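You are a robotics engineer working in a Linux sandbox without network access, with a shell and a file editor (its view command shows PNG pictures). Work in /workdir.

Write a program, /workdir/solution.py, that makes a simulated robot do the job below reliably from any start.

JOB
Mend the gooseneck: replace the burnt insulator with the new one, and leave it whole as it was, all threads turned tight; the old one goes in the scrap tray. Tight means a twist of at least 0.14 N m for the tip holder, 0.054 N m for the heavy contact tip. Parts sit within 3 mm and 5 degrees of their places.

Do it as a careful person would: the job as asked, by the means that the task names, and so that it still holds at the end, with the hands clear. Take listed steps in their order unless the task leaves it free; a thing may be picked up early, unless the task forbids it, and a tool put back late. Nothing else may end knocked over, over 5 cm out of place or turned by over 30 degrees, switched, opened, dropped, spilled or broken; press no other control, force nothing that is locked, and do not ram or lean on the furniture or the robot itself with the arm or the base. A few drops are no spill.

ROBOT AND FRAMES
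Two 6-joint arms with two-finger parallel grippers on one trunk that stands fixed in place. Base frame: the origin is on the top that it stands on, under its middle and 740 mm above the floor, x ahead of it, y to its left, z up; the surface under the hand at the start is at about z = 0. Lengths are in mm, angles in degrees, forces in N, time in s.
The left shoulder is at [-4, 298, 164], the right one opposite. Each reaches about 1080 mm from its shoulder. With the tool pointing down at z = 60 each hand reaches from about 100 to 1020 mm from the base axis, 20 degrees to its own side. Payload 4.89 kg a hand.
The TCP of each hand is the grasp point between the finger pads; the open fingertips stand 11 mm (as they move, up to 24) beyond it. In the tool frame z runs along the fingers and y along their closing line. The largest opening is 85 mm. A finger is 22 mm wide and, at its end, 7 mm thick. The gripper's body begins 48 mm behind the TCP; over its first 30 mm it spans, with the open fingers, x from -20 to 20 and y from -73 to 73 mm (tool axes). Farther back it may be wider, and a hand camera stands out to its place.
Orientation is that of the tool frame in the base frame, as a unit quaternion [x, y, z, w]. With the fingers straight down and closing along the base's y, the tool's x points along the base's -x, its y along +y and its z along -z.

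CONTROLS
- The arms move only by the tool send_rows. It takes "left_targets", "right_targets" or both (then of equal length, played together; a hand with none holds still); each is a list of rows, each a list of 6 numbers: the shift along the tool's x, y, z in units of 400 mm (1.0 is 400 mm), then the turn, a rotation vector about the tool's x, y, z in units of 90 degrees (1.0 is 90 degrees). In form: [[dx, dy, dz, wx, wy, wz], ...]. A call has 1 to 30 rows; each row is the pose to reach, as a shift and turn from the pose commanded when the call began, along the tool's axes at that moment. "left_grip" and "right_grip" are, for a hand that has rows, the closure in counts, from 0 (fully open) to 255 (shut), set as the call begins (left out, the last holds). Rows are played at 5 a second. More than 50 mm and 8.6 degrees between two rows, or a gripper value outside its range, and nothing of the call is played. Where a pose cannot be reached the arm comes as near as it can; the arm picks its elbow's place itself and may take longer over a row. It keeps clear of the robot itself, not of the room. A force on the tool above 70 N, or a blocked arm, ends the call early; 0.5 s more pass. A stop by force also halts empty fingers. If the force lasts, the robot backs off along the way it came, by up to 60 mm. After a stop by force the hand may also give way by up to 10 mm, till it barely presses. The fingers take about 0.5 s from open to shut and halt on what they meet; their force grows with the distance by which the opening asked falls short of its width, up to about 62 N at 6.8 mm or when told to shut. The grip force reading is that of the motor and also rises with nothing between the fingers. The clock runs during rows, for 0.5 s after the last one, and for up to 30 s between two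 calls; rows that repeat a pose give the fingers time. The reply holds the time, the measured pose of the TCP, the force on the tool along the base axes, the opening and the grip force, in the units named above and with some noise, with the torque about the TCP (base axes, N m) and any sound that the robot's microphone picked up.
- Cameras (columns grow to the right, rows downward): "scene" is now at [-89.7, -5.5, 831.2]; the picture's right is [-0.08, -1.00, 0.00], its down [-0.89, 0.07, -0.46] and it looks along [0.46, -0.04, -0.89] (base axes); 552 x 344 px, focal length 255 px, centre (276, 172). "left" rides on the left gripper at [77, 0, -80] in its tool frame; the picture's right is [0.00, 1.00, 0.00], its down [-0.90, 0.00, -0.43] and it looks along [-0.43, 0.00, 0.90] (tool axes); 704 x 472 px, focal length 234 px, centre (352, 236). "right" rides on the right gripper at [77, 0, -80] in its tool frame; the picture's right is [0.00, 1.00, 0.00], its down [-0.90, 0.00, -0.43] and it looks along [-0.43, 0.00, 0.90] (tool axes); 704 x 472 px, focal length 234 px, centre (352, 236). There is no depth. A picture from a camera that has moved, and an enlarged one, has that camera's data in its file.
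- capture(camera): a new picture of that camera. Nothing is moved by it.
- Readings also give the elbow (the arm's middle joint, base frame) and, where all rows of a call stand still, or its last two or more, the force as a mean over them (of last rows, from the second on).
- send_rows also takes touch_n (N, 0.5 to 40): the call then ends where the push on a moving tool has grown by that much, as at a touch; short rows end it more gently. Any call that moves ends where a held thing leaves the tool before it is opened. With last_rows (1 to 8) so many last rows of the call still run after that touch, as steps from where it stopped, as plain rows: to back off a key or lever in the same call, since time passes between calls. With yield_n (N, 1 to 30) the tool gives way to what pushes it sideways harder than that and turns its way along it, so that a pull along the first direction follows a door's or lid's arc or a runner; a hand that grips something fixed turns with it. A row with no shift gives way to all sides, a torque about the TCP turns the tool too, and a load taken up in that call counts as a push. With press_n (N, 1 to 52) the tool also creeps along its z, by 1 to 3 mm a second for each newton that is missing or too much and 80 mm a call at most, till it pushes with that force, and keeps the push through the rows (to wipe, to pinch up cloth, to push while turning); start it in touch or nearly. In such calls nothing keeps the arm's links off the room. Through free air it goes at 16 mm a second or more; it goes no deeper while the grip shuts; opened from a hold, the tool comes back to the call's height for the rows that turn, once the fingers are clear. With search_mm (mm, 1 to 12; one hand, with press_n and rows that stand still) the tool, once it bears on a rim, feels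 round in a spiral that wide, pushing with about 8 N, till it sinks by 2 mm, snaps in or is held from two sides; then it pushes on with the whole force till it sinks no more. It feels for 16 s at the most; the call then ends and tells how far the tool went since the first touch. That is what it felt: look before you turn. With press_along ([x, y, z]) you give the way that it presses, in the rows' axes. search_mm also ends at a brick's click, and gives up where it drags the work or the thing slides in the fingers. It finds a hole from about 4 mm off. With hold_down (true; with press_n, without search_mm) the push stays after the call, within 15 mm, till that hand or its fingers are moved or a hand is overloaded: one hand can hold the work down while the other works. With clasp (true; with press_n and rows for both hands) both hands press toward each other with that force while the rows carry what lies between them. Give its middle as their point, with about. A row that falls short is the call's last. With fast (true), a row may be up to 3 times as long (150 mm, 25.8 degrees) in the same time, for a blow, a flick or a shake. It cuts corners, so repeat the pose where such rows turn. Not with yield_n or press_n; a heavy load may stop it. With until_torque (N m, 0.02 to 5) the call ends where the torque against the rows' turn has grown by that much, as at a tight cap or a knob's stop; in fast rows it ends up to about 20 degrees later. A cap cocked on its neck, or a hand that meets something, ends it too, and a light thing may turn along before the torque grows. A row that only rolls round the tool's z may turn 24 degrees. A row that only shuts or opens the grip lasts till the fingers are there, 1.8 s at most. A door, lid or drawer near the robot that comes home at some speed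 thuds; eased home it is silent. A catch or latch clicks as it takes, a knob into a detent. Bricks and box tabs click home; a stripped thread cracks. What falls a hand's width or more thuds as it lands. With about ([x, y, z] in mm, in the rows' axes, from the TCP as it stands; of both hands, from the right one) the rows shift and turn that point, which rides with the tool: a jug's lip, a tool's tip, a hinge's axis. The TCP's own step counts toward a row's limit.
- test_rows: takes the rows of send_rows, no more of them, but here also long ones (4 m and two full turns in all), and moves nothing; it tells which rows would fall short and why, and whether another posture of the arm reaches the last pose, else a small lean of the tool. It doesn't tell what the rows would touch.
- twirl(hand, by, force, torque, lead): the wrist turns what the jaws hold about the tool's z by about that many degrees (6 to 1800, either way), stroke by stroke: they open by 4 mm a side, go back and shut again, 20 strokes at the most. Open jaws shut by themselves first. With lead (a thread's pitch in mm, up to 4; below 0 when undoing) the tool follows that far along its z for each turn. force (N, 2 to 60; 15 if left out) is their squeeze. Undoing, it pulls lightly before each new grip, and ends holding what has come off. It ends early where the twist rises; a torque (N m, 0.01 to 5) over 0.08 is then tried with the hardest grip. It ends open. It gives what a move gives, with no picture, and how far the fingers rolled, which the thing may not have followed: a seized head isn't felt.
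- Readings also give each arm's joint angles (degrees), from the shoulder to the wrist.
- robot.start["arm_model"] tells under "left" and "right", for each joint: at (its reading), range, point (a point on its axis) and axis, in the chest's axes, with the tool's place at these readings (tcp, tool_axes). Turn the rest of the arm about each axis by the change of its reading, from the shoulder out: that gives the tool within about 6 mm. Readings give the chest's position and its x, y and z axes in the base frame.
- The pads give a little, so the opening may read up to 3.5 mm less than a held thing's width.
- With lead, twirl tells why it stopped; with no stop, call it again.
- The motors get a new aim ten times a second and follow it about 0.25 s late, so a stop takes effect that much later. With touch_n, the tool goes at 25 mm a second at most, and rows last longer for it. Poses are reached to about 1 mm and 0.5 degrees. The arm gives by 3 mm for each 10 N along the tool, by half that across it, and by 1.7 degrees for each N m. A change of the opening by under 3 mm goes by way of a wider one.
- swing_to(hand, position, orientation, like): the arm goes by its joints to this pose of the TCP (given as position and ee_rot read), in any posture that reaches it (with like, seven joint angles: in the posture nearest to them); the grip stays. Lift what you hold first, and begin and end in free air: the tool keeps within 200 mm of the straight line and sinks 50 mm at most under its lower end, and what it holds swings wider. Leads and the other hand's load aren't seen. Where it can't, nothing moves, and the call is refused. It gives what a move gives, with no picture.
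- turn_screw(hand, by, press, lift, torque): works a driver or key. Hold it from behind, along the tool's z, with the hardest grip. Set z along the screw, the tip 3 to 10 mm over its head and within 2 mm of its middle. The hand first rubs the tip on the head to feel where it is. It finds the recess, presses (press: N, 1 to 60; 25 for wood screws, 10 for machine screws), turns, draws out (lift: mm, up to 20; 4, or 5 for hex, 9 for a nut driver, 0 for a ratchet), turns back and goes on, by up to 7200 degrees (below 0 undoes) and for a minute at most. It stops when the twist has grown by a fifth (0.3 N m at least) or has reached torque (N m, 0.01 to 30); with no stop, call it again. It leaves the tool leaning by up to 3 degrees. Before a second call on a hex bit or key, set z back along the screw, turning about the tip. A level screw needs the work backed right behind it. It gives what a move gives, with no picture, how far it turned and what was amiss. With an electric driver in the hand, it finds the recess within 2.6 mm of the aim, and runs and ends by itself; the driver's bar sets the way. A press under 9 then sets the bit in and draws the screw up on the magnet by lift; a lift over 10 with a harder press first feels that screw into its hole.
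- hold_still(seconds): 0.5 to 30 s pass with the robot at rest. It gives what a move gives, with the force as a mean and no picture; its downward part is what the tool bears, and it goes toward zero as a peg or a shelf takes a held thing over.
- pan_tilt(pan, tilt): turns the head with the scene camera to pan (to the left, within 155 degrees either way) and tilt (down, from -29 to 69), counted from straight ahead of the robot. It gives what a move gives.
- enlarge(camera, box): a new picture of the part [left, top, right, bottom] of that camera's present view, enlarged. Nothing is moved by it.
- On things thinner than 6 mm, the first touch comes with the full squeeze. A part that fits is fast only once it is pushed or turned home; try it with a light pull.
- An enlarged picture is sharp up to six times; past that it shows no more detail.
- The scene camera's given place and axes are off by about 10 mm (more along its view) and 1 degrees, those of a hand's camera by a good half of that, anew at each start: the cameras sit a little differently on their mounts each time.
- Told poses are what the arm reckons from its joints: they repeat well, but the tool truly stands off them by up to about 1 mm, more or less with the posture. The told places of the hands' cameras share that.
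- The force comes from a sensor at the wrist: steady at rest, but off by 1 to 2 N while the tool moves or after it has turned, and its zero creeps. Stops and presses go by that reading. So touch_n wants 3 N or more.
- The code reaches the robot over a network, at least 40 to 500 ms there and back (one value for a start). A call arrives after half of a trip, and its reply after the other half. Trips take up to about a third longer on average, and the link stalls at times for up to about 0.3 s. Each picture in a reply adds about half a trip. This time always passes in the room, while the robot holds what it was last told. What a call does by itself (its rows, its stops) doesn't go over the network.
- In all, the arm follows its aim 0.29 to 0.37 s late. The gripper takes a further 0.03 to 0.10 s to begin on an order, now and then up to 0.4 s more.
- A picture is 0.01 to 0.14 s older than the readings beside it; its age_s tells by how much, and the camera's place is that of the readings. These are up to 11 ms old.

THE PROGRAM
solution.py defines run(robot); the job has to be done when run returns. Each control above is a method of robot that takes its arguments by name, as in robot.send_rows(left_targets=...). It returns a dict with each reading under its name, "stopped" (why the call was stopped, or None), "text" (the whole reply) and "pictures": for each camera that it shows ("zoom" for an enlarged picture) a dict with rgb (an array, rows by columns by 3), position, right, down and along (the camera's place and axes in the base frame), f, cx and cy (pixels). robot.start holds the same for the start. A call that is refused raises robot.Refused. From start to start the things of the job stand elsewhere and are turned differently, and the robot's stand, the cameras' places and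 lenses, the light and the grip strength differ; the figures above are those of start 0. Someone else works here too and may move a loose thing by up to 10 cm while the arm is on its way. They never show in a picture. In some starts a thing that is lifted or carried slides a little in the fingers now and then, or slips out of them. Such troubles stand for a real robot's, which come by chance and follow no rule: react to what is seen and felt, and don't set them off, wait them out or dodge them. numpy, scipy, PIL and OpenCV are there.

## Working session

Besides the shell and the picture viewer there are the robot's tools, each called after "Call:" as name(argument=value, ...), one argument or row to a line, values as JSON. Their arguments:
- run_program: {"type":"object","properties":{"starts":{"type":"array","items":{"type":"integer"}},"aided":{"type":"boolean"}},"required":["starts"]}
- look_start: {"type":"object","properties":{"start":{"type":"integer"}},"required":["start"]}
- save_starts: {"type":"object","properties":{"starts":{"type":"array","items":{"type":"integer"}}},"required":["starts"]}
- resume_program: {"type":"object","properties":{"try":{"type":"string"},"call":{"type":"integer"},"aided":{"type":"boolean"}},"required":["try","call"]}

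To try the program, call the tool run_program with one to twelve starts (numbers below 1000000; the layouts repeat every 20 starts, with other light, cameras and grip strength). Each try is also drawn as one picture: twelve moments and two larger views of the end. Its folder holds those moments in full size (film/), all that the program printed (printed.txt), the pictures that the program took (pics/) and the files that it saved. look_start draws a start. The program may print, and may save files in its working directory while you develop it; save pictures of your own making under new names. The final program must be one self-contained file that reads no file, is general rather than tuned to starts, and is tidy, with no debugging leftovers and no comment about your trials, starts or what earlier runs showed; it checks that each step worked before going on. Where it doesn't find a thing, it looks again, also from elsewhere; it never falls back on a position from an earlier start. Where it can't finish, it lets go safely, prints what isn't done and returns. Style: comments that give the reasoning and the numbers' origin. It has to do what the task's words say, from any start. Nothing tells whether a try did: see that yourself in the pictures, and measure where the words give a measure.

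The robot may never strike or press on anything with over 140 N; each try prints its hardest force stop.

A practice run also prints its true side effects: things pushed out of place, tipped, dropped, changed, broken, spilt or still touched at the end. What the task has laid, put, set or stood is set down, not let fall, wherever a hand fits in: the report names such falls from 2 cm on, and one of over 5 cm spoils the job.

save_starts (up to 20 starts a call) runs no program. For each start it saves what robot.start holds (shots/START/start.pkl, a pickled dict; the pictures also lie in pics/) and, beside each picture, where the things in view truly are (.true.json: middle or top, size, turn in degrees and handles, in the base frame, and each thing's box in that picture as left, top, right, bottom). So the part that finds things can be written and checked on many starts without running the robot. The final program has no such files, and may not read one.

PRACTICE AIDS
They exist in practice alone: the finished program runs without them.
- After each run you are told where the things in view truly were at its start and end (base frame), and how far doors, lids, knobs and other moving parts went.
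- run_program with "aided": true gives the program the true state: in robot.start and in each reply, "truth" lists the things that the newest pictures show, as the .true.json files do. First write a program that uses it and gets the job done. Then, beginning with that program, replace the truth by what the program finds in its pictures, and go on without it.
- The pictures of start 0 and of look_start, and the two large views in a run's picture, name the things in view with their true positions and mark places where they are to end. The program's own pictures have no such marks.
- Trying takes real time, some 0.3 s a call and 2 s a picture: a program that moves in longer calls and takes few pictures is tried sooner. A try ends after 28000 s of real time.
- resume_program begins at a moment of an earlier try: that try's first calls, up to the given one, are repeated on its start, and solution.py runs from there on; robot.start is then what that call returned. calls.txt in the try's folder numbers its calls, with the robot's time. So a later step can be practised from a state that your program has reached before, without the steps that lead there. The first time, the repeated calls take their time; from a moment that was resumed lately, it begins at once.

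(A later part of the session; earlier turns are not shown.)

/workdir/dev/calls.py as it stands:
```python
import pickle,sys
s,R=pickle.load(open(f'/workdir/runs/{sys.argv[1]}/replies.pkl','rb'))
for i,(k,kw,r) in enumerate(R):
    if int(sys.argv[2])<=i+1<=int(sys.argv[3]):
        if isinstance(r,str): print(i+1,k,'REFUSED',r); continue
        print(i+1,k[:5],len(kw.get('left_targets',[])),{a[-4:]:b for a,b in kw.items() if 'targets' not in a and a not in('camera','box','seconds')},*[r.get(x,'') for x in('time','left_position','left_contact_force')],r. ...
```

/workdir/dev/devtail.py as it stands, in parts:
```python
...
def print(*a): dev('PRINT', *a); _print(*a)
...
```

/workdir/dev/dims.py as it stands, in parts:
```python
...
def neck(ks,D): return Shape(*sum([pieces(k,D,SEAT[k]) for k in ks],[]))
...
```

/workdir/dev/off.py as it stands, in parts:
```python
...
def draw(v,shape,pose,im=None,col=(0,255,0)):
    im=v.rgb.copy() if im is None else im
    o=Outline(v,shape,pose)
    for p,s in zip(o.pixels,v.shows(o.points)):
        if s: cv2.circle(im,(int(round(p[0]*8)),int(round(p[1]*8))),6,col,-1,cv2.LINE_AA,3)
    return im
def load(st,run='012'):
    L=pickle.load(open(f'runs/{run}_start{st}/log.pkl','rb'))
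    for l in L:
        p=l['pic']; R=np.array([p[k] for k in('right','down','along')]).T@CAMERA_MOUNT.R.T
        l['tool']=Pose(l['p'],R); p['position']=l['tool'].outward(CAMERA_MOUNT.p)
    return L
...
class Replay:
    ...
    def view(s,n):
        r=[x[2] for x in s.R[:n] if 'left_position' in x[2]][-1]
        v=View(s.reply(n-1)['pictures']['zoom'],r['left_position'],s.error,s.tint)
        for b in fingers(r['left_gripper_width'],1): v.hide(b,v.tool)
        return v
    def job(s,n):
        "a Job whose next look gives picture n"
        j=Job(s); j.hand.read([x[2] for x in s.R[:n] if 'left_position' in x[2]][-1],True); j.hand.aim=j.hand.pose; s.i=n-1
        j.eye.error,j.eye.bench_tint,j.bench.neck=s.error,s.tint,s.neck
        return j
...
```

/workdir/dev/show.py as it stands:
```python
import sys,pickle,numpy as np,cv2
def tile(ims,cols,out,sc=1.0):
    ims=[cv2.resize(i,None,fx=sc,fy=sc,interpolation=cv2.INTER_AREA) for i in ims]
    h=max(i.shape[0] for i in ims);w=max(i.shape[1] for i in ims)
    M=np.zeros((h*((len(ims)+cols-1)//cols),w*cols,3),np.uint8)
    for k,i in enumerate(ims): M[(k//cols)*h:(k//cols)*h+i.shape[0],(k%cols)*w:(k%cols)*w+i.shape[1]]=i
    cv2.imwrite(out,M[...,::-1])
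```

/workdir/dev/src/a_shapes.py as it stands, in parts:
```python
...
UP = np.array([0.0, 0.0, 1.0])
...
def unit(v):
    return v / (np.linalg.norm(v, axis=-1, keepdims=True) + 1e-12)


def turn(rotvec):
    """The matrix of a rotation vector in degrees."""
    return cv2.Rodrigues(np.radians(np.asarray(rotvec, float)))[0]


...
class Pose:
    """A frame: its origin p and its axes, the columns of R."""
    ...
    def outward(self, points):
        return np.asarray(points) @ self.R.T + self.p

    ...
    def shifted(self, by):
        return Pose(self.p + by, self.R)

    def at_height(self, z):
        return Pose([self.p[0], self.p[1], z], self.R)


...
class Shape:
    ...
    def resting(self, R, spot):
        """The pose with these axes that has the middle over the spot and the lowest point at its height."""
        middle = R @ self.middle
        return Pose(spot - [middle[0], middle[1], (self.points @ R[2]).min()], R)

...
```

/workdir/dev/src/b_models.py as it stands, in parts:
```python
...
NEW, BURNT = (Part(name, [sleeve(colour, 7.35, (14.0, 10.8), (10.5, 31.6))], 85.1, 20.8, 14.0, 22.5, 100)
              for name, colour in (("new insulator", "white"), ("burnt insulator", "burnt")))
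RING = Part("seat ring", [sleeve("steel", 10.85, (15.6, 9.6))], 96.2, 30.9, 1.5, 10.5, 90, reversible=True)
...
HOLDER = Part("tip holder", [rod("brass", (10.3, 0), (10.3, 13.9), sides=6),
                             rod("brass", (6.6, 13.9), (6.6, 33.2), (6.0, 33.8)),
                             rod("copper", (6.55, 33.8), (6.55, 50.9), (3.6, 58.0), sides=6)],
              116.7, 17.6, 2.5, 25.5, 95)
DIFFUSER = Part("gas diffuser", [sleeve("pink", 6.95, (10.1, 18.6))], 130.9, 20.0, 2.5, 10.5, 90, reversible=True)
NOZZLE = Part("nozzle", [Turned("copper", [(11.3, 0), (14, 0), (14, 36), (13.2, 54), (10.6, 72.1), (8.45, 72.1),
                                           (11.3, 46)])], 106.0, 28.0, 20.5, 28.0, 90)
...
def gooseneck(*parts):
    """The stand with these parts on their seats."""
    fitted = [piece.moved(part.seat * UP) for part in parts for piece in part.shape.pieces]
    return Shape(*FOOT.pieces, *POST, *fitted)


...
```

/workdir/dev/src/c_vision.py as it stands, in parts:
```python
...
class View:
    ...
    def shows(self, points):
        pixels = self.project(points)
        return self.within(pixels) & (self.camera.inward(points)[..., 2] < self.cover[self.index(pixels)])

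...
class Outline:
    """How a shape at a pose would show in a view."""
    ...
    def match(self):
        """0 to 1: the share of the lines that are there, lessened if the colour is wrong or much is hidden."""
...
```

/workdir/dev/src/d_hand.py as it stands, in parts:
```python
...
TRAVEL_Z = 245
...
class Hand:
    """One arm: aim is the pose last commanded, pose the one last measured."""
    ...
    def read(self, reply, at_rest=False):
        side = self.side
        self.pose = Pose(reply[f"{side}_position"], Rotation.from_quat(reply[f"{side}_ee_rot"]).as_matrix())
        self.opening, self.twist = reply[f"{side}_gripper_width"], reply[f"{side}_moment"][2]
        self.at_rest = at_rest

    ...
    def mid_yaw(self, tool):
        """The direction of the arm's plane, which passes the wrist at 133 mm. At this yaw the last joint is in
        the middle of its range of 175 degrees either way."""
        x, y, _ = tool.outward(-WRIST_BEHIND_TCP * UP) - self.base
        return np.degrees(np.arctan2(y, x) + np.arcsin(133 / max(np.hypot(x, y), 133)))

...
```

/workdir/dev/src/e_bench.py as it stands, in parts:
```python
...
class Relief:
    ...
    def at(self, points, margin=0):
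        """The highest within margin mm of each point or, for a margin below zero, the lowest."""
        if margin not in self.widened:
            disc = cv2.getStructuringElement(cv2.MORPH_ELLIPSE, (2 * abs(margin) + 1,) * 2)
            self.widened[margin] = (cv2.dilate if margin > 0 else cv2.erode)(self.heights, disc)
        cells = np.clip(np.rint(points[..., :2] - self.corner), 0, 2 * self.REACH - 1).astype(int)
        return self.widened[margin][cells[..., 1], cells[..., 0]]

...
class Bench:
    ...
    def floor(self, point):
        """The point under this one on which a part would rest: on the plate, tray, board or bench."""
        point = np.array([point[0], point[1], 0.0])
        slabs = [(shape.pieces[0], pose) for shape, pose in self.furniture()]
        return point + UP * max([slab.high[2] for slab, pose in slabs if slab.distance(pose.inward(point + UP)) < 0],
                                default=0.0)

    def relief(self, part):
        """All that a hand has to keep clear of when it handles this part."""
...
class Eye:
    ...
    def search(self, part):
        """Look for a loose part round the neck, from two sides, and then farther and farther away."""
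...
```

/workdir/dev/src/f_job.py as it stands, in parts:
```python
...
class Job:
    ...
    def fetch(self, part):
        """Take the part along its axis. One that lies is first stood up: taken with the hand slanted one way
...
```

View /workdir/runs/018_start56/film.png

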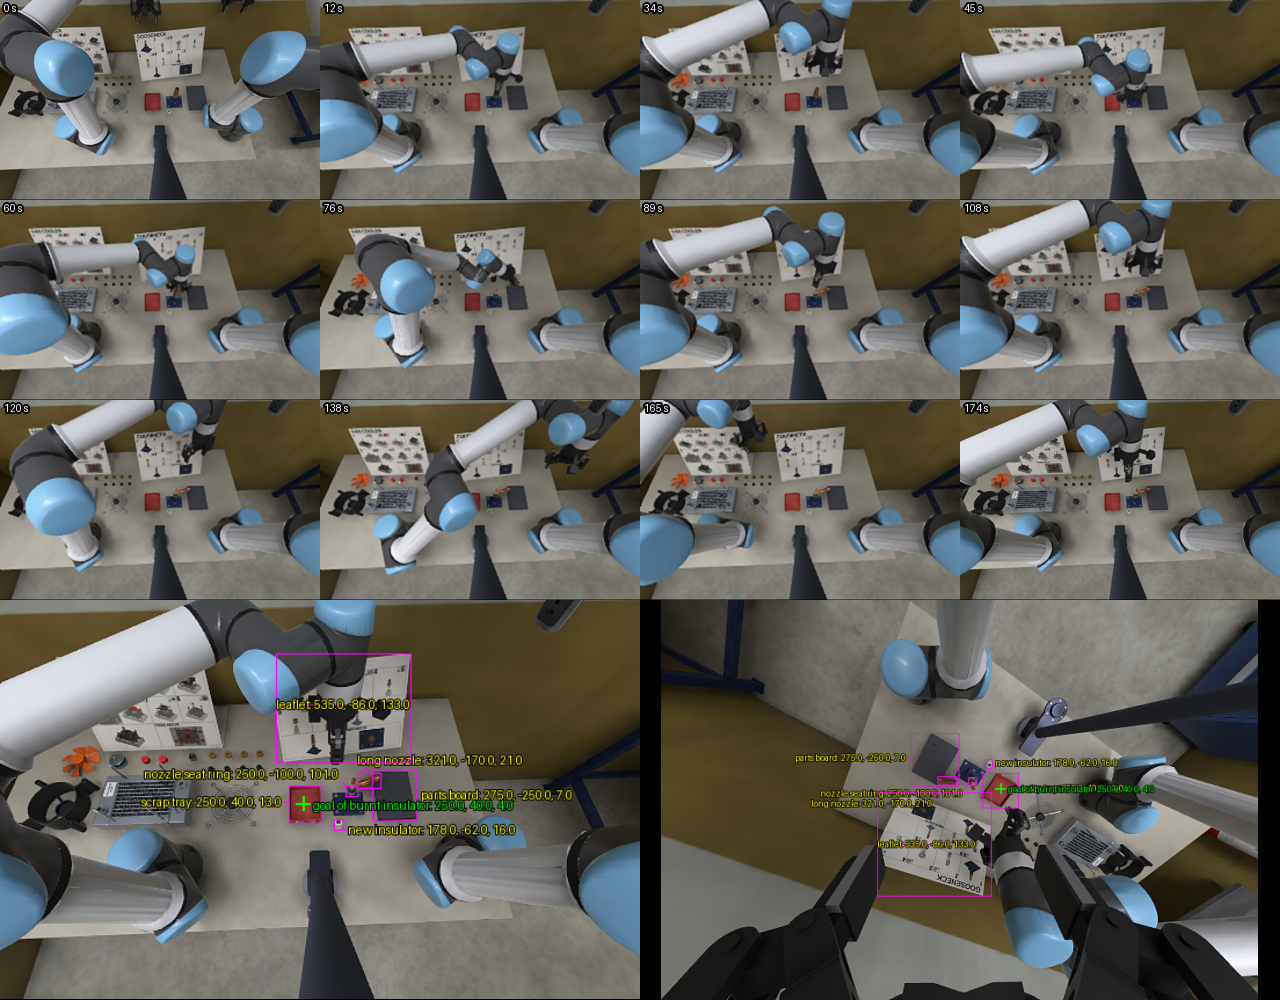

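```bash
cd /workdir; cat dev/off.py; cat dev/pics.py; python dev/calls.py 018_start41 0 21 | cut -c1-150; python dev/calls.py 018_start41 46 54 | cut -c1-200
```

```text
import sys,glob,time,pickle; sys.path.insert(0,'dev')
from show import *
for f in sorted(glob.glob('dev/src/*.py')): exec(compile(open(f).read(),f,'exec'))
np.set_printoptions(suppress=True,precision=2,linewidth=170)
TN={'long nozzle':NOZZLE,'gas diffuser':DIFFUSER,'tip holder':HOLDER,'nozzle seat ring':RING,'burnt insulator':BURNT,'new insulator':NEW}
KN=dict(nozzle=NOZZLE,diffuser=DIFFUSER,holder=HOLDER,ring=RING,burnt=BURNT,new=NEW)
def draw(v,shape,pose,im=None,col=(0,255,0)):
    im=v.rgb.copy() if im is None else im
    o=Outline(v,shape,pose)
    for p,s in zip(o.pixels,v.shows(o.points)):
        if s: cv2.circle(im,(int(round(p[0]*8)),int(round(p[1]*8))),6,col,-1,cv2.LINE_AA,3)
    return im
def load(st,run='012'):
    L=pickle.load(open(f'runs/{run}_start{st}/log.pkl','rb'))
    for l in L:
        p=l['pic']; R=np.array([p[k] for k in('right','down','along')]).T@CAMERA_MOUNT.R.T
        l['tool']=Pose(l['p'],R); p['position']=l['tool'].outward(CAMERA_MOUNT.p)
    return L
def neckpos(L):
    return np.array([t for t in L[0]['truth'] if t['name']=='long nozzle'][0]['centre'])*[1,1,0]
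def dev(*a): print(*[f'{x:.2f}' if isinstance(x,(float,np.floating)) else x for x in a])
class End(BaseException): pass
class Replay:
    class Refused(Exception): pass
    def __init__(s,run,stop=10**9):
        s.start,s.R=pickle.load(open(f'runs/{run}/replies.pkl','rb')); s.i=0; s.stop=stop
        files=sorted(glob.glob(f'runs/{run}/pics/*_zoom.png'),key=lambda f:int(f.split('/')[-1].split('_')[0]))
        s.files=dict(zip([i for i,r in enumerate(s.R) if r[0]=='enlarge' and not isinstance(r[2],str)],files))
        import re
        m=[l for l in open(f'runs/{run}/log.txt') if '] cal ' in l]
        if m:
            g=re.findall(r'\[([^\]]*)\]',m[-1]); n=np.array(g[1].split(),float); s.error=Pose(n[:3],turn(n[3:6])); s.neck=Pose(np.array(g[2].split(),float))
            s.tint=None; s.tint=s.view(min(s.files)+1).bench
    def reply(s,i):
        r=s.R[i][2]
        if i in s.files: r=dict(r,pictures=dict(zoom=dict(r['pictures']['zoom'],rgb=cv2.imread(s.files[i])[...,::-1].copy())))
        return r
    def view(s,n):
        r=[x[2] for x in s.R[:n] if 'left_position' in x[2]][-1]
        v=View(s.reply(n-1)['pictures']['zoom'],r['left_position'],s.error,s.tint)
        for b in fingers(r['left_gripper_width'],1): v.hide(b,v.tool)
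        return v
    def job(s,n):
        "a Job whose next look gives picture n"
        j=Job(s); j.hand.read([x[2] for x in s.R[:n] if 'left_position' in x[2]][-1],True); j.hand.aim=j.hand.pose; s.i=n-1
        j.eye.error,j.eye.bench_tint,j.bench.neck=s.error,s.tint,s.neck
        return j
    def __getattr__(s,k):
        def f(**kw):
            if s.i>=min(s.stop,len(s.R)): raise End
            assert s.R[s.i][0]==k,(s.i,k,s.R[s.i][0]); s.i+=1
            r=s.reply(s.i-1)
            if isinstance(r,str): raise s.Refused(r)
            return r
        return f
exec(open('/workdir/dev/off.py').read())
r=Replay(sys.argv[1]); tile([r.reply(int(n)-1)['pictures']['zoom']['rgb'] for n in sys.argv[4:]],int(sys.argv[2]),'pics/a.png',float(sys.argv[3]))
1 send_ 0 {} 3.2 [380.1, 77.7, 421.9] [0.5, -0.1, 0.0] 0.0 85.3 0.0   
2 test_ 3 {}         
3 send_ 5 {} 5.4 [299.8, -100.3, 339.8] [0.6, 0.3, -0.5] 0.02 85.3 0.0   
4 hold_ 0 {} 6.7 [299.8, -100.2, 340.3] [0.2, 0.4, -0.4] 0.01 85.3 0.0   
5 enlar 0 {}         
6 send_ 4 {} 8.9 [289.3, 72.0, 339.6] [0.8, 1.1, -0.8] -0.01 85.3 0.1   
7 hold_ 0 {} 10.2 [289.4, 71.9, 339.5] [1.2, 0.8, -0.9] 0.0 85.3 0.0   
8 enlar 0 {}         
9 send_ 9 {} 13.5 [289.4, -48.1, 215.0] [3.7, 1.9, -0.8] 0.01 85.3 0.0   
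10 hold_ 0 {} 14.8 [289.5, -47.9, 215.3] [3.7, 2.0, -1.0] 0.0 85.3 0.1   
11 enlar 0 {}         
12 enlar 0 {}         
13 send_ 5 {} 17.6 [289.3, -47.8, 215.1] [-1.7, -0.4, 0.0] 0.01 85.3 0.1   
14 hold_ 0 {} 18.9 [289.3, -47.9, 215.1] [-1.5, -1.0, 0.3] 0.01 85.3 0.0   
15 enlar 0 {}         
16 enlar 0 {}         
17 send_ 5 {} 21.6 [289.3, -48.1, 215.1] [-6.1, -1.9, 0.9] 0.02 85.3 0.1   
18 hold_ 0 {} 22.9 [289.3, -48.1, 215.2] [-6.1, -2.0, 1.2] 0.02 85.3 0.0   
19 enlar 0 {}         
20 enlar 0 {}         
21 test_ 8 {}         
46 send_ 10 {} 66.0 [530.0, -9.1, 340.0] [1.3, -0.1, -0.9] 0.0 85.3 0.1   
47 hold_ 0 {} 67.3 [530.0, -9.2, 340.0] [1.3, -0.3, -0.8] -0.01 85.3 0.1   
48 enlar 0 {}         
49 test_ 2 {}         
50 send_ 3 {} 69.6 [499.7, -100.3, 340.1] [0.7, 0.1, -0.9] 0.0 85.3 0.1   
51 hold_ 0 {} 70.8 [499.8, -100.2, 340.2] [0.9, 0.4, -0.1] 0.0 85.3 0.1   
52 enlar 0 {}         
53 send_ 4 {} 73.3 [526.3, -248.0, 339.8] [0.0, -0.6, -0.7] 0.0 85.3 0.1   
54 hold_ 0 {} 74.6 [526.3, -247.7, 339.7] [0.2, 0.1, -0.4] -0.01 85.3 0.0   
```

```bash
cd /workdir; cat > dev/t6.py <<'EOF'
exec(open('/workdir/dev/off.py').read())
r=Replay('018_start41')
ims=[]
for n in (12,16,20):
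    v=r.view(n); ims.append(v.rgb)
for n in (12,16,20):
    v=r.view(n); ims.append(draw(v,gooseneck(RING,NOZZLE),r.neck))
    o=Outline(v,gooseneck(RING,NOZZLE),r.neck); print(o.match(), (o.lengths*v.shows(o.points)).sum()/o.lengths.sum(), Outline(v,NOZZLE.shape,r.neck.shifted(NOZZLE.seat*UP)).match())
tile(ims,3,'pics/a.png',0.6)
EOF
python dev/t6.py
```

```text
0.6250062362402684 0.4416286824365468 0.8458912540741023
0.5961526173409288 0.5010098591017651 0.8002341719645557
0.30865080923352967 0.2486402285071519 0.8604884330729405
```

View /workdir/pics/a.png

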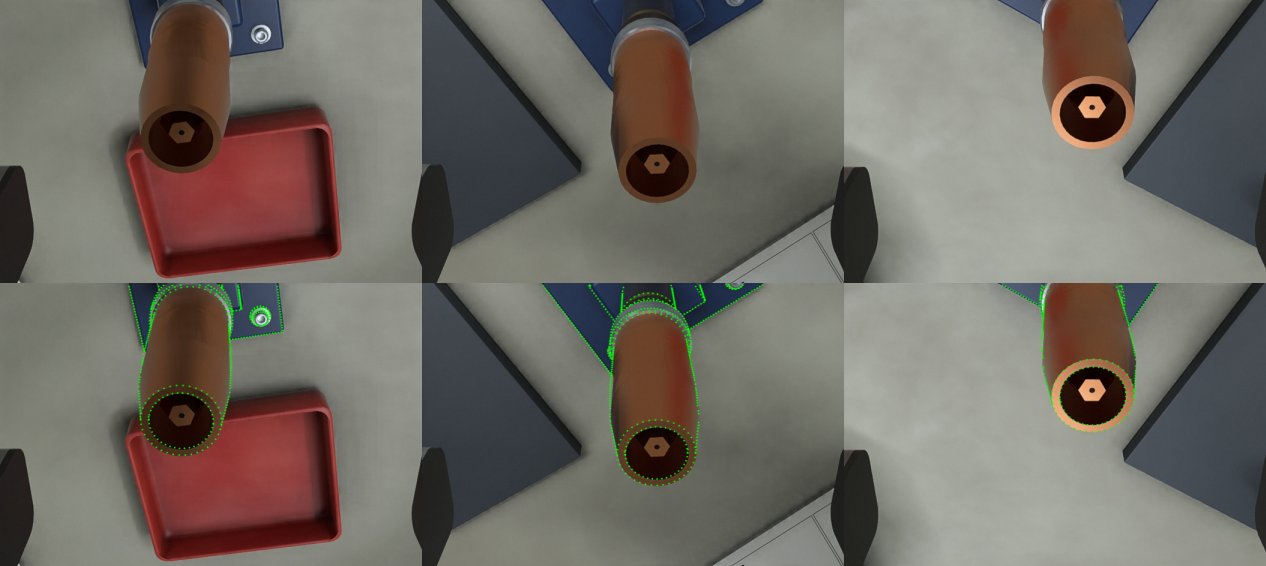

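```bash
cd /workdir; cat dev/t4.py; sed -n 40,52p runs/018_start41/log.txt | cut -c1-170;  grep -n -m1 -B8 "no room to take" runs/018_start58/log.txt | cut -c1-170; python - <<'EOF'
import pickle
for run,a,b in (('018_start42',92,200),('018_start41',265,300)):
    s,R=pickle.load(open(f'/workdir/runs/{run}/replies.pkl','rb'))
    import collections
    c=collections.Counter()
    for i in range(a,b):
        if R[i][0]=='test_rows':
            t=R[i][2]['text']
            if i in (92,93,94,95,146,147,148,149,165,166,167,180): print(i,len(R[i][1]['left_targets']),t[:330].replace('\n',' | '))
            c['short' in t]+=1
    print(run,c)
EOF
```

```text
exec(open('/workdir/dev/off.py').read())
for st,board in((19,(275.5,-250.2)),(12,(222,-281))):
    r=Replay(f'015_start{st}'); j=r.job(38); b=j.bench
    b.tray=Pose(b.neck.p+[0,140,0],turn(90*UP)); b.board=Pose([*board,0])
    j.hand.reaches=lambda t:True
    p=Pose(*pickle.load(open(f'dev/p{st}.pkl','rb'))); b.places={NEW:p}
    for part in (NOZZLE,DIFFUSER,HOLDER,RING):
        b.places[part]=Pose(b.free_spots(part,b.relief(part))[0]); print(part.name,b.places[part].p)
    for tilt in (0,100):
        t=time.time(); g=j.grasp_from_side(NEW,p,tilt); print(tilt,time.time()-t,g and (g.width,g.tool.p,g.tool.tilt,g.grip.axis,g.grip.p))
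    rel=b.relief(NEW); t=j.placement(NEW,g.grip,g.width,100,b.free_spots(NEW,rel),rel); p=t@g.grip; b.places[NEW]=p; print(t.p,t.tilt,p.p,p.axis)
    g=j.grasp_from_side(NEW,p,0); print(g and (g.width,g.tool.p,g.tool.tilt,g.grip.axis,g.grip.p))
    t=j.placement(NEW,g.grip,g.width,0,b.free_spots(NEW,rel),rel); print(t.p,t.axis,(t@g.grip).p,(t@g.grip).axis)
[255 369s] flat red 0.78 [299.52  90.94   0.  ]
[256 369s] flat dark 0.92 [ 286.21 -205.33    0.  ]
[261 372s] lead gas diffuser 0.77 [ 354.12 -115.92   10.1 ] 86.07   T[352.0, -116.0, 10.0] 90
[271 387s] examine gas diffuser 0.71 [ 351.59 -116.25   10.61] 89.02   T[352.0, -116.0, 10.0] 90
[271 387s] PRINT Setback: there is no room to take the gas diffuser
[281 406s] on_neck gas diffuser 0.09 [ 0.13 -0.12  2.71] 0.49   T[352.0, -116.0, 10.0] 90
[285 412s] flat red 0.78 [299.59  90.77   0.  ]
[286 412s] flat dark 0.92 [ 286.4 -205.4    0. ]
[291 415s] lead gas diffuser 0.78 [ 354.67 -115.87   10.1 ] 86.41   T[352.0, -116.0, 10.0] 90
[301 429s] examine gas diffuser 0.72 [ 351.6  -116.13   10.69] 89.25   T[352.0, -116.0, 10.0] 90
[301 429s] PRINT Setback: there is no room to take the gas diffuser
[311 448s] on_neck gas diffuser 0.09 [ 0.3  -0.1   2.38] 0.33   T[352.0, -116.0, 10.0] 90
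[315 454s] flat red 0.77 [299.71  91.09   0.  ]
28-[130 166s] closed gas diffuser 19.50 [-0.01 -0.54 -0.04] 46.03 [ 0.  0. -1.] 0.00 36.00 [ 0.    0.   26.84]
29-[137 178s] TESTDROP gas diffuser 25 [ 260.62 -219.29   13.  ]
30-[140 182s] PRINT Setback: test drop
31-[149 194s] on_neck gas diffuser 0.09 [ 0.24 -0.16  2.21] 0.94   T[291.0, -176.0, 10.0] 180
32-[153 199s] flat red 0.78 [250.2   42.04   0.  ]
33-[154 199s] flat dark 0.92 [ 275.96 -249.01    0.  ]
34-[159 202s] lead gas diffuser 0.90 [ 292.16 -174.64    9.3 ] 0.57   T[291.0, -176.0, 10.0] 180
35-[169 212s] examine gas diffuser 0.84 [ 291.99 -174.71    9.3 ] 0.00   T[291.0, -176.0, 10.0] 180
36:[169 212s] PRINT Setback: there is no room to take the gas diffuser
92 10 every row is in reach
93 10 left hand would fall short: row 4, 5, 6, 7, 8, 9, 10 (row 4: joint 3 at its end (1 is at the shoulder); short by 10.0 mm and 9.0 degrees; no clear posture reaches the last pose from here; it does with the tool turned by [-21.0, -11.0, -18.0] degrees about the base axes)
94 8 left hand would fall short: row 7, 8 (row 7: the arm would meet the other arm; short by 18.0 mm and 0.0 degrees; no clear posture reaches the last pose from here; it does with the tool turned by [-11.0, 11.0, 0.0] degrees about the base axes)
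95 10 left hand would fall short: row 4, 5, 6, 7, 8, 9, 10 (row 4: joint 3 at its end (1 is at the shoulder); short by 9.0 mm and 6.0 degrees; no clear posture reaches the last pose from here; it does with the tool turned by [-21.0, -11.0, -18.0] degrees about the base axes)
146 10 left hand would fall short: row 4, 5, 6, 7, 8, 9, 10 (row 4: joint 3 at its end (1 is at the shoulder); short by 39.0 mm and 18.0 degrees; no clear posture reaches the last pose from here)
147 9 left hand would fall short: row 4, 5, 6, 7, 8, 9 (row 4: the arm would meet the other arm; short by 28.0 mm and 10.0 degrees; no clear posture reaches the last pose from here; it does with the tool turned by [-13.0, 0.0, -27.0] degrees about the base axes)
148 8 left hand would fall short: row 3, 4, 5, 6, 7, 8 (row 3: joint 3 at its end (1 is at the shoulder); short by 12.0 mm and 4.0 degrees; no clear posture reaches the last pose from here)
149 9 every row is in reach
165 9 left hand would fall short: row 4, 5, 6, 7, 8, 9 (row 4: joint 3 at its end (1 is at the shoulder); short by 26.0 mm and 22.0 degrees; no clear posture reaches the last pose from here; it does with the tool turned by [-21.0, -9.0, -19.0] degrees about the base axes)
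166 10 left hand would fall short: row 8, 9, 10 (row 8: the arm would meet the other arm; short by 41.0 mm and 0.0 degrees; no clear posture reaches the last pose from here; it does with the tool turned by [-4.0, 11.0, 10.0] degrees about the base axes)
167 10 left hand would fall short: row 8, 9, 10 (row 8: the arm would meet the other arm; short by 6.0 mm and 0.0 degrees; no clear posture reaches the last pose from here; it does with the tool turned by [-11.0, 11.0, 0.0] degrees about the base axes)
180 10 left hand would fall short: row 7, 8, 9, 10 (row 7: the arm would meet the other arm; short by 41.0 mm and 0.0 degrees; no clear posture reaches the last pose from here)
018_start42 Counter({True: 89, False: 4})
018_start41 Counter({False: 2})
```

```bash
cd /workdir; grep -n -B5 -A8 "left the tool" runs/018_start45/log.txt | cut -c1-170; cat > dev/t7.py <<'EOF'
exec(open('/workdir/dev/off.py').read())
import re
D=[]
for d in glob.glob('runs/01[678]_*'):
    s,R=pickle.load(open(d+'/replies.pkl','rb')); cur=s
    class X: start=s
    h=Hand(X,'left')
    for k,kw,r in R:
        if not isinstance(r,dict): continue
        if k=='test_rows' and 'left_targets' in kw:
            h.read(cur); t=r['text']; m=re.search(r'fall short: row ([\d, ]+) \(row \d+: ([^;]*)',t)
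            bad=[int(x) for x in m.group(1).split(',')] if m else []
            for i,row in enumerate(kw['left_targets']):
                if bad and i+1>bad[0]: break
                T=h.pose@Pose(np.array(row[:3])*400,turn(np.array(row[3:])*90))
                c=T.outward(-242*UP); side=turn(h.mid_yaw(T)*UP)[:,1]; back=c-100*unit(np.cross(T.axis,side))
                D.append((m.group(2)[:30] if i+1 in bad else 'ok',c,back+127*side,T.tilt))
        elif 'left_position' in r: cur=r
sh=np.array([-4,298,164.])
import collections
for key in set(d[0] for d in D):
    E=[d for d in D if d[0]==key]; r=np.array([np.linalg.norm(d[2]-sh) for d in E]); o=np.array([np.hypot(d[1][0]+4,d[1][1]+298) for d in E])
    print(key,len(E),'reach',np.percentile(r,[0,5,50,95,100]),'other',np.percentile(o,[0,5,50,95,100]))
    if key!='ok' and 'joint 3' not in key: print(np.array([d[1] for d in E])[:6])
EOF
python dev/t7.py
```

```text
129-[587 832s] on_neck gas diffuser 0.79 [-0.14  0.07  0.25] 0.15   T[300.0, -50.0, 140.0] 180
130-[587 832s] STEP put on the nozzle
131-[592 838s] confirm nozzle 0.78 [0.03 0.08 0.  ]   T[381.0, -170.0, 49.0] 0
132-[597 846s] confirm nozzle 0.88 [-0.11  0.03  0.  ]   T[381.0, -170.0, 49.0] 0
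133-[599 849s] closed nozzle 28.10 [ 0.55  0.13 -0.2 ] 50.09 [ 0.  0. -1.] 0.00 44.00 [ 0.   0.  44.4]
134:[601 853s] PRINT Setback: stopped in row 4 (left hand): the held thing left the tool; the commanded pose is now the measured one
135-[611 869s] on_neck nozzle 0.08 [1.19 1.85 3.43] 1.43   T[379.0, -171.0, 49.0] 0
136-[615 874s] flat red 0.74 [300.05  90.5    0.  ]
137-[616 874s] flat dark 0.93 [ 324.74 -200.13    0.  ]
138-[621 878s] lead nozzle 0.92 [ 379.67 -171.54   49.05] 0.29   T[379.0, -171.0, 49.0] 0
139-[631 893s] examine nozzle 0.87 [ 379.65 -171.53   49.05] 0.00   T[379.0, -171.0, 49.0] 0
140-[637 904s] confirm nozzle 0.79 [-0.33  0.06  0.  ]   T[379.0, -171.0, 49.0] 0
141-[642 911s] confirm nozzle 0.88 [0.1  0.18 0.  ]   T[379.0, -171.0, 49.0] 0
142-[644 914s] closed nozzle 28.10 [ 0.17 -0.9   0.  ] 45.92 [ 0.  0. -1.] 0.00 44.00 [ 0.   0.  44.4]
joint 3 at its end (1 is at th 258 reach [728.44 736.39 763.38 810.81 870.1 ] other [165.78 183.24 273.75 344.06 441.56]
ok 6027 reach [190.84 266.64 542.05 701.23 759.6 ] other [ 46.3  128.79 285.33 482.64 647.81]
the arm would meet the other a 219 reach [393.5  435.28 625.   684.65 686.16] other [ 16.41  25.09 119.67 205.22 221.17]
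[[ 143.06 -338.56  242.46]
 [ 143.12 -368.56  242.52]
 [ 113.06 -338.62  242.56]
 [ 163.05 -388.6   207.3 ]
 [ 113.12 -368.62  242.62]
 [ 133.18 -398.58  242.62]]
the arm would meet the robot's 86 reach [259.34 274.83 342.08 462.39 517.95] other [ 49.11  79.19 241.83 312.02 336.96]
[[  43.03 -219.57  366.72]
 [  13.03 -219.57  366.84]
 [  43.03 -249.57  366.75]
 [  13.03 -249.57  366.87]
 [  43.03 -279.57  366.78]
 [   4.25 -219.59  348.14]]
```

```bash
cd /workdir; cat > dev/mc.py <<'EOF'
exec(open('/workdir/dev/off.py').read())
import collections
def dev(*a): pass
r=Replay('018_start58'); rng=np.random.default_rng(int(sys.argv[1])); N=int(sys.argv[2])
sh=np.array([-4,298,164.]); calls=[0]
def reach(h,G):
    calls[0]+=1
    for T in (G,G.at_height(max(G.p[2],TRAVEL_Z))):
        c=T.outward(-242*UP); side=turn(h.mid_yaw(T)*UP)[:,1]; back=c-100*unit(np.cross(T.axis,side))
        if np.linalg.norm(back+127*side-sh)>735: return False
        if np.hypot(c[0]+4,c[1]+298)<(210 if T.tilt<170 else 150): return False
        if c[0]<50: return False
    return True
ORDER=(NOZZLE,DIFFUSER,HOLDER,RING,BURNT,NEW)
def scene(part):
    j=r.job(38); b=j.bench; b.neck=Pose([rng.choice([250,300]),rng.choice([-50,-100,-150]),0])
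    b.tray=Pose(b.neck.p+[0,140,0],turn(90*UP)); b.board=Pose(b.neck.p+[25,-150,0])
    j.hand.reaches=lambda T:reach(j.hand,T)
    for p in ORDER[:5]: b.places[p]=b.neck.shifted(p.seat*UP)
    def rand(part,centre,sig,ways):
        rel=b.relief(part)
        while True:
            tilt=rng.choice(ways); R=turn(rng.uniform(0,360)*UP)@turn([tilt,0,0])
            spot=b.floor(centre+rng.normal(0,sig,3)); pose=part.shape.resting(R,spot); pts=pose.outward(part.shape.points)
            if (pts[:,2]>rel.at(pts)-0.3).all(): return pose
    b.places[NEW]=rand(NEW,b.neck.p,70,[0])
    for p in ORDER:
        spot=(b.tray_spots if p is BURNT else b.free_spots)(p,b.relief(p))[0]
        if p is part: break
        b.places[p]=Pose(spot)
    b.places[part]=rand(part,spot if rng.random()<0.5 else b.neck.p,45,[0,180,part.lying,part.lying,part.lying] if part not in(HOLDER,NOZZLE,RING) else [0,0,0,0,0,0,0,90] if part is RING else [0,part.lying,part.lying,part.lying])
    steps=[]
    def take(p,g): j.held,j.grip,j.hand.opening=p,g.grip,g.width; del b.places[p]; steps.append('t')
    j.take=take; j.looks_empty=lambda s:True; j.inspect=lambda:True
    h=j.hand
    def go(goal,*a,**k): h.aim=h.pose=goal; return True
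    h.travel=h.move=h.approach=go; h.jaws=h.rise=lambda *a:None
    return j,steps
for part in ORDER:
    c=collections.Counter(); t=time.time(); calls[0]=0
    for i in range(N):
        j,steps=scene(part); p0=j.bench.places[part]
        try: j.fetch(part); c[len(steps)]+=1
        except Setback as e:
            c['fail']+=1
            if len(sys.argv)>3: print('  ',j.bench.neck.p[:2],(p0.outward(part.shape.middle)-j.bench.neck.p).round(),p0.axis,len(steps),str(e)[9:26])
    print(part.name,dict(c),f'{(time.time()-t)/N:.1f}s',calls[0]/N,flush=True)
EOF
(python dev/mc.py 1 15 v > /tmp/m1.txt &  python dev/mc.py 2 15 v > /tmp/m2.txt; wait); cat /tmp/m1.txt /tmp/m2.txt
```

```text
   [ 250. -100.] [ -23. -108.   27.] [ 1.   -0.04  0.  ] 0 no room to take t
nozzle {3: 7, 2: 1, 1: 6, 'fail': 1} 3.4s 11.0
   [ 300. -100.] [ 35. -14.  17.] [0. 0. 1.] 0 no room to take t
   [ 250. -100.] [ -11. -136.   22.] [ 0.  0. -1.] 0 no room to take t
   [250. -50.] [ 55. -98.  23.] [0.78 0.63 0.  ] 0 no room to take t
   [ 300. -100.] [ 64. -37.  10.] [ 0.8  -0.61  0.  ] 0 no room to take t
   [ 300. -150.] [ 91. -50.   9.] [-0. -0. -1.] 0 no room to take t
   [ 250. -150.] [53.  6.  9.] [ 0. -0. -1.] 0 no room to take t
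   [ 250. -150.] [ -87. -132.   10.] [0.46 0.89 0.  ] 4 iffuser would not
   [ 250. -150.] [ 71. -55.  10.] [ 0.06 -1.    0.  ] 4 iffuser would not
   [ 300. -100.] [  50. -105.   23.] [-1.    0.09  0.  ] 0 no room to take t
   [250. -50.] [36. 10. 18.] [ 0.26 -0.97  0.  ] 0 no room to take t
   [250. -50.] [  68. -145.   22.] [ 0. -0. -1.] 0 no room to take t
   [ 300. -100.] [  2. -97.  22.] [ 0.  0. -1.] 0 no room to take t
gas diffuser {'fail': 12, 2: 2, 3: 1} 9.7s 121.53333333333333
   [300. -50.] [ 58. -39.   8.] [ 0.48  0.87 -0.09] 0 no room to take t
   [ 250. -150.] [ -57. -130.   21.] [ 0.94  0.34 -0.09] 4 older would not s
tip holder {3: 8, 1: 5, 'fail': 2} 6.1s 37.2
   [ 250. -100.] [ 38. -69.  16.] [-0.89 -0.45  0.  ] 0 no room to take t
seat ring {1: 14, 'fail': 1} 2.8s 0.9333333333333333
   [300. -50.] [ 28. -70.  16.] [ 0.  0. -1.] 0 no room to take t
burnt insulator {3: 8, 1: 2, 2: 4, 'fail': 1} 5.8s 61.666666666666664
   [300. -50.] [  1. -72.  16.] [ 0.  0. -1.] 0 no room to take t
   [250. -50.] [-87. -11.  16.] [ 0. -0. -1.] 0 no room to take t
   [ 250. -100.] [ -6. -76.  16.] [-0. -0. -1.] 0 no room to take t
new insulator {1: 6, 3: 6, 'fail': 3} 6.3s 45.666666666666664
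nozzle {3: 8, 2: 2, 1: 5} 4.1s 15.8
   [ 300. -150.] [  60. -233.   10.] [-0.89  0.45  0.  ] 0 no room to take t
   [ 250. -150.] [-37. -73.  10.] [0.3  0.95 0.  ] 0 no room to take t
   [ 300. -150.] [ -51. -148.   22.] [ 0.  0. -1.] 0 no room to take t
   [300. -50.] [38. 12. 18.] [ 0.27 -0.96  0.  ] 0 no room to take t
   [250. -50.] [  36. -197.   22.] [-0. -0. -1.] 0 no room to take t
   [250. -50.] [-69. -70.  10.] [ 0.92 -0.39  0.  ] 4 iffuser would not
   [ 250. -150.] [  17. -139.   23.] [ 1.   -0.07  0.  ] 4 iffuser would not
gas diffuser {1: 2, 'fail': 7, 3: 6} 8.4s 119.46666666666667
   [250. -50.] [ -50. -253.    8.] [-0.5  -0.86 -0.09] 4 older would not s
tip holder {2: 5, 3: 7, 'fail': 1, 1: 2} 6.5s 36.733333333333334
seat ring {1: 12, 2: 2, 3: 1} 3.3s 5.866666666666666
   [250. -50.] [ -6. 103.  17.] [-0.46 -0.87 -0.17] 0 no room to take t
   [ 250. -150.] [-51. -48.  16.] [ 0. -0. -1.] 0 no room to take t
   [ 250. -150.] [ 44. -73.  16.] [-0. -0. -1.] 0 no room to take t
   [250. -50.] [ 23. 111.  17.] [-0.82 -0.54 -0.17] 0 no room to take t
burnt insulator {1: 6, 'fail': 4, 3: 4, 2: 1} 4.7s 31.4
   [300. -50.] [ 12. -67.  16.] [ 0. -0. -1.] 0 no room to take t
   [250. -50.] [ -6. -40.  21.] [ 0.19  0.97 -0.17] 0 no room to take t
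   [ 300. -150.] [-113.   23.   16.] [ 0.  0. -1.] 0 no room to take t
new insulator {3: 8, 1: 4, 'fail': 3} 6.6s 34.0
```

```bash
cd /workdir; python - <<'EOF'
s=open('dev/mc.py').read()
s=s.replace("""    b.places[part]=rand(part,spot if""","""    if 'up' in sys.argv: b.places[part]=rand(part,b.places[NEW].p if part is NEW else spot,55,[0])
    elif part is DIFFUSER: b.places[part]=rand(part,spot if rng.random()<0.5 else b.neck.p,45,[90])
    else: b.places[part]=rand(part,spot if""")
s=s.replace("[0,180,part.lying,part.lying,part.lying]","[180]+[part.lying]*5").replace("[0,part.lying,part.lying,part.lying]","[part.lying]")
s=s.replace("for part in ORDER:\n    c=","for part in [KN[k] for k in sys.argv if k in KN] or ORDER:\n    c=")
open('dev/mc.py','w').write(s)
EOF
(python dev/mc.py 1 40 v up nozzle diffuser holder > /tmp/m1.txt &  python dev/mc.py 2 40 v up ring new > /tmp/m2.txt; wait); cat /tmp/m1.txt /tmp/m2.txt
```

```text
nozzle {1: 40} 0.8s 1.0
   [ 300. -150.] [ 61. -50.   9.] [0. 0. 1.] 0 no room to take t
   [250. -50.] [ -72. -124.    9.] [0. 0. 1.] 0 no room to take t
   [250. -50.] [ 70. -67.   9.] [0. 0. 1.] 0 no room to take t
   [250. -50.] [ 15. -68.   9.] [0. 0. 1.] 0 no room to take t
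gas diffuser {1: 32, 2: 4, 'fail': 4} 2.0s 3.85
tip holder {1: 34, 2: 6} 1.9s 2.175
   [ 300. -150.] [  61. -240.    5.] [0. 0. 1.] 0 no room to take t
   [ 250. -150.] [  67. -241.    5.] [0. 0. 1.] 0 no room to take t
   [ 300. -150.] [ -34. -266.    5.] [0. 0. 1.] 0 no room to take t
seat ring {1: 35, 2: 2, 'fail': 3} 2.4s 9.05
new insulator {1: 38, 2: 2} 2.8s 1.75
```

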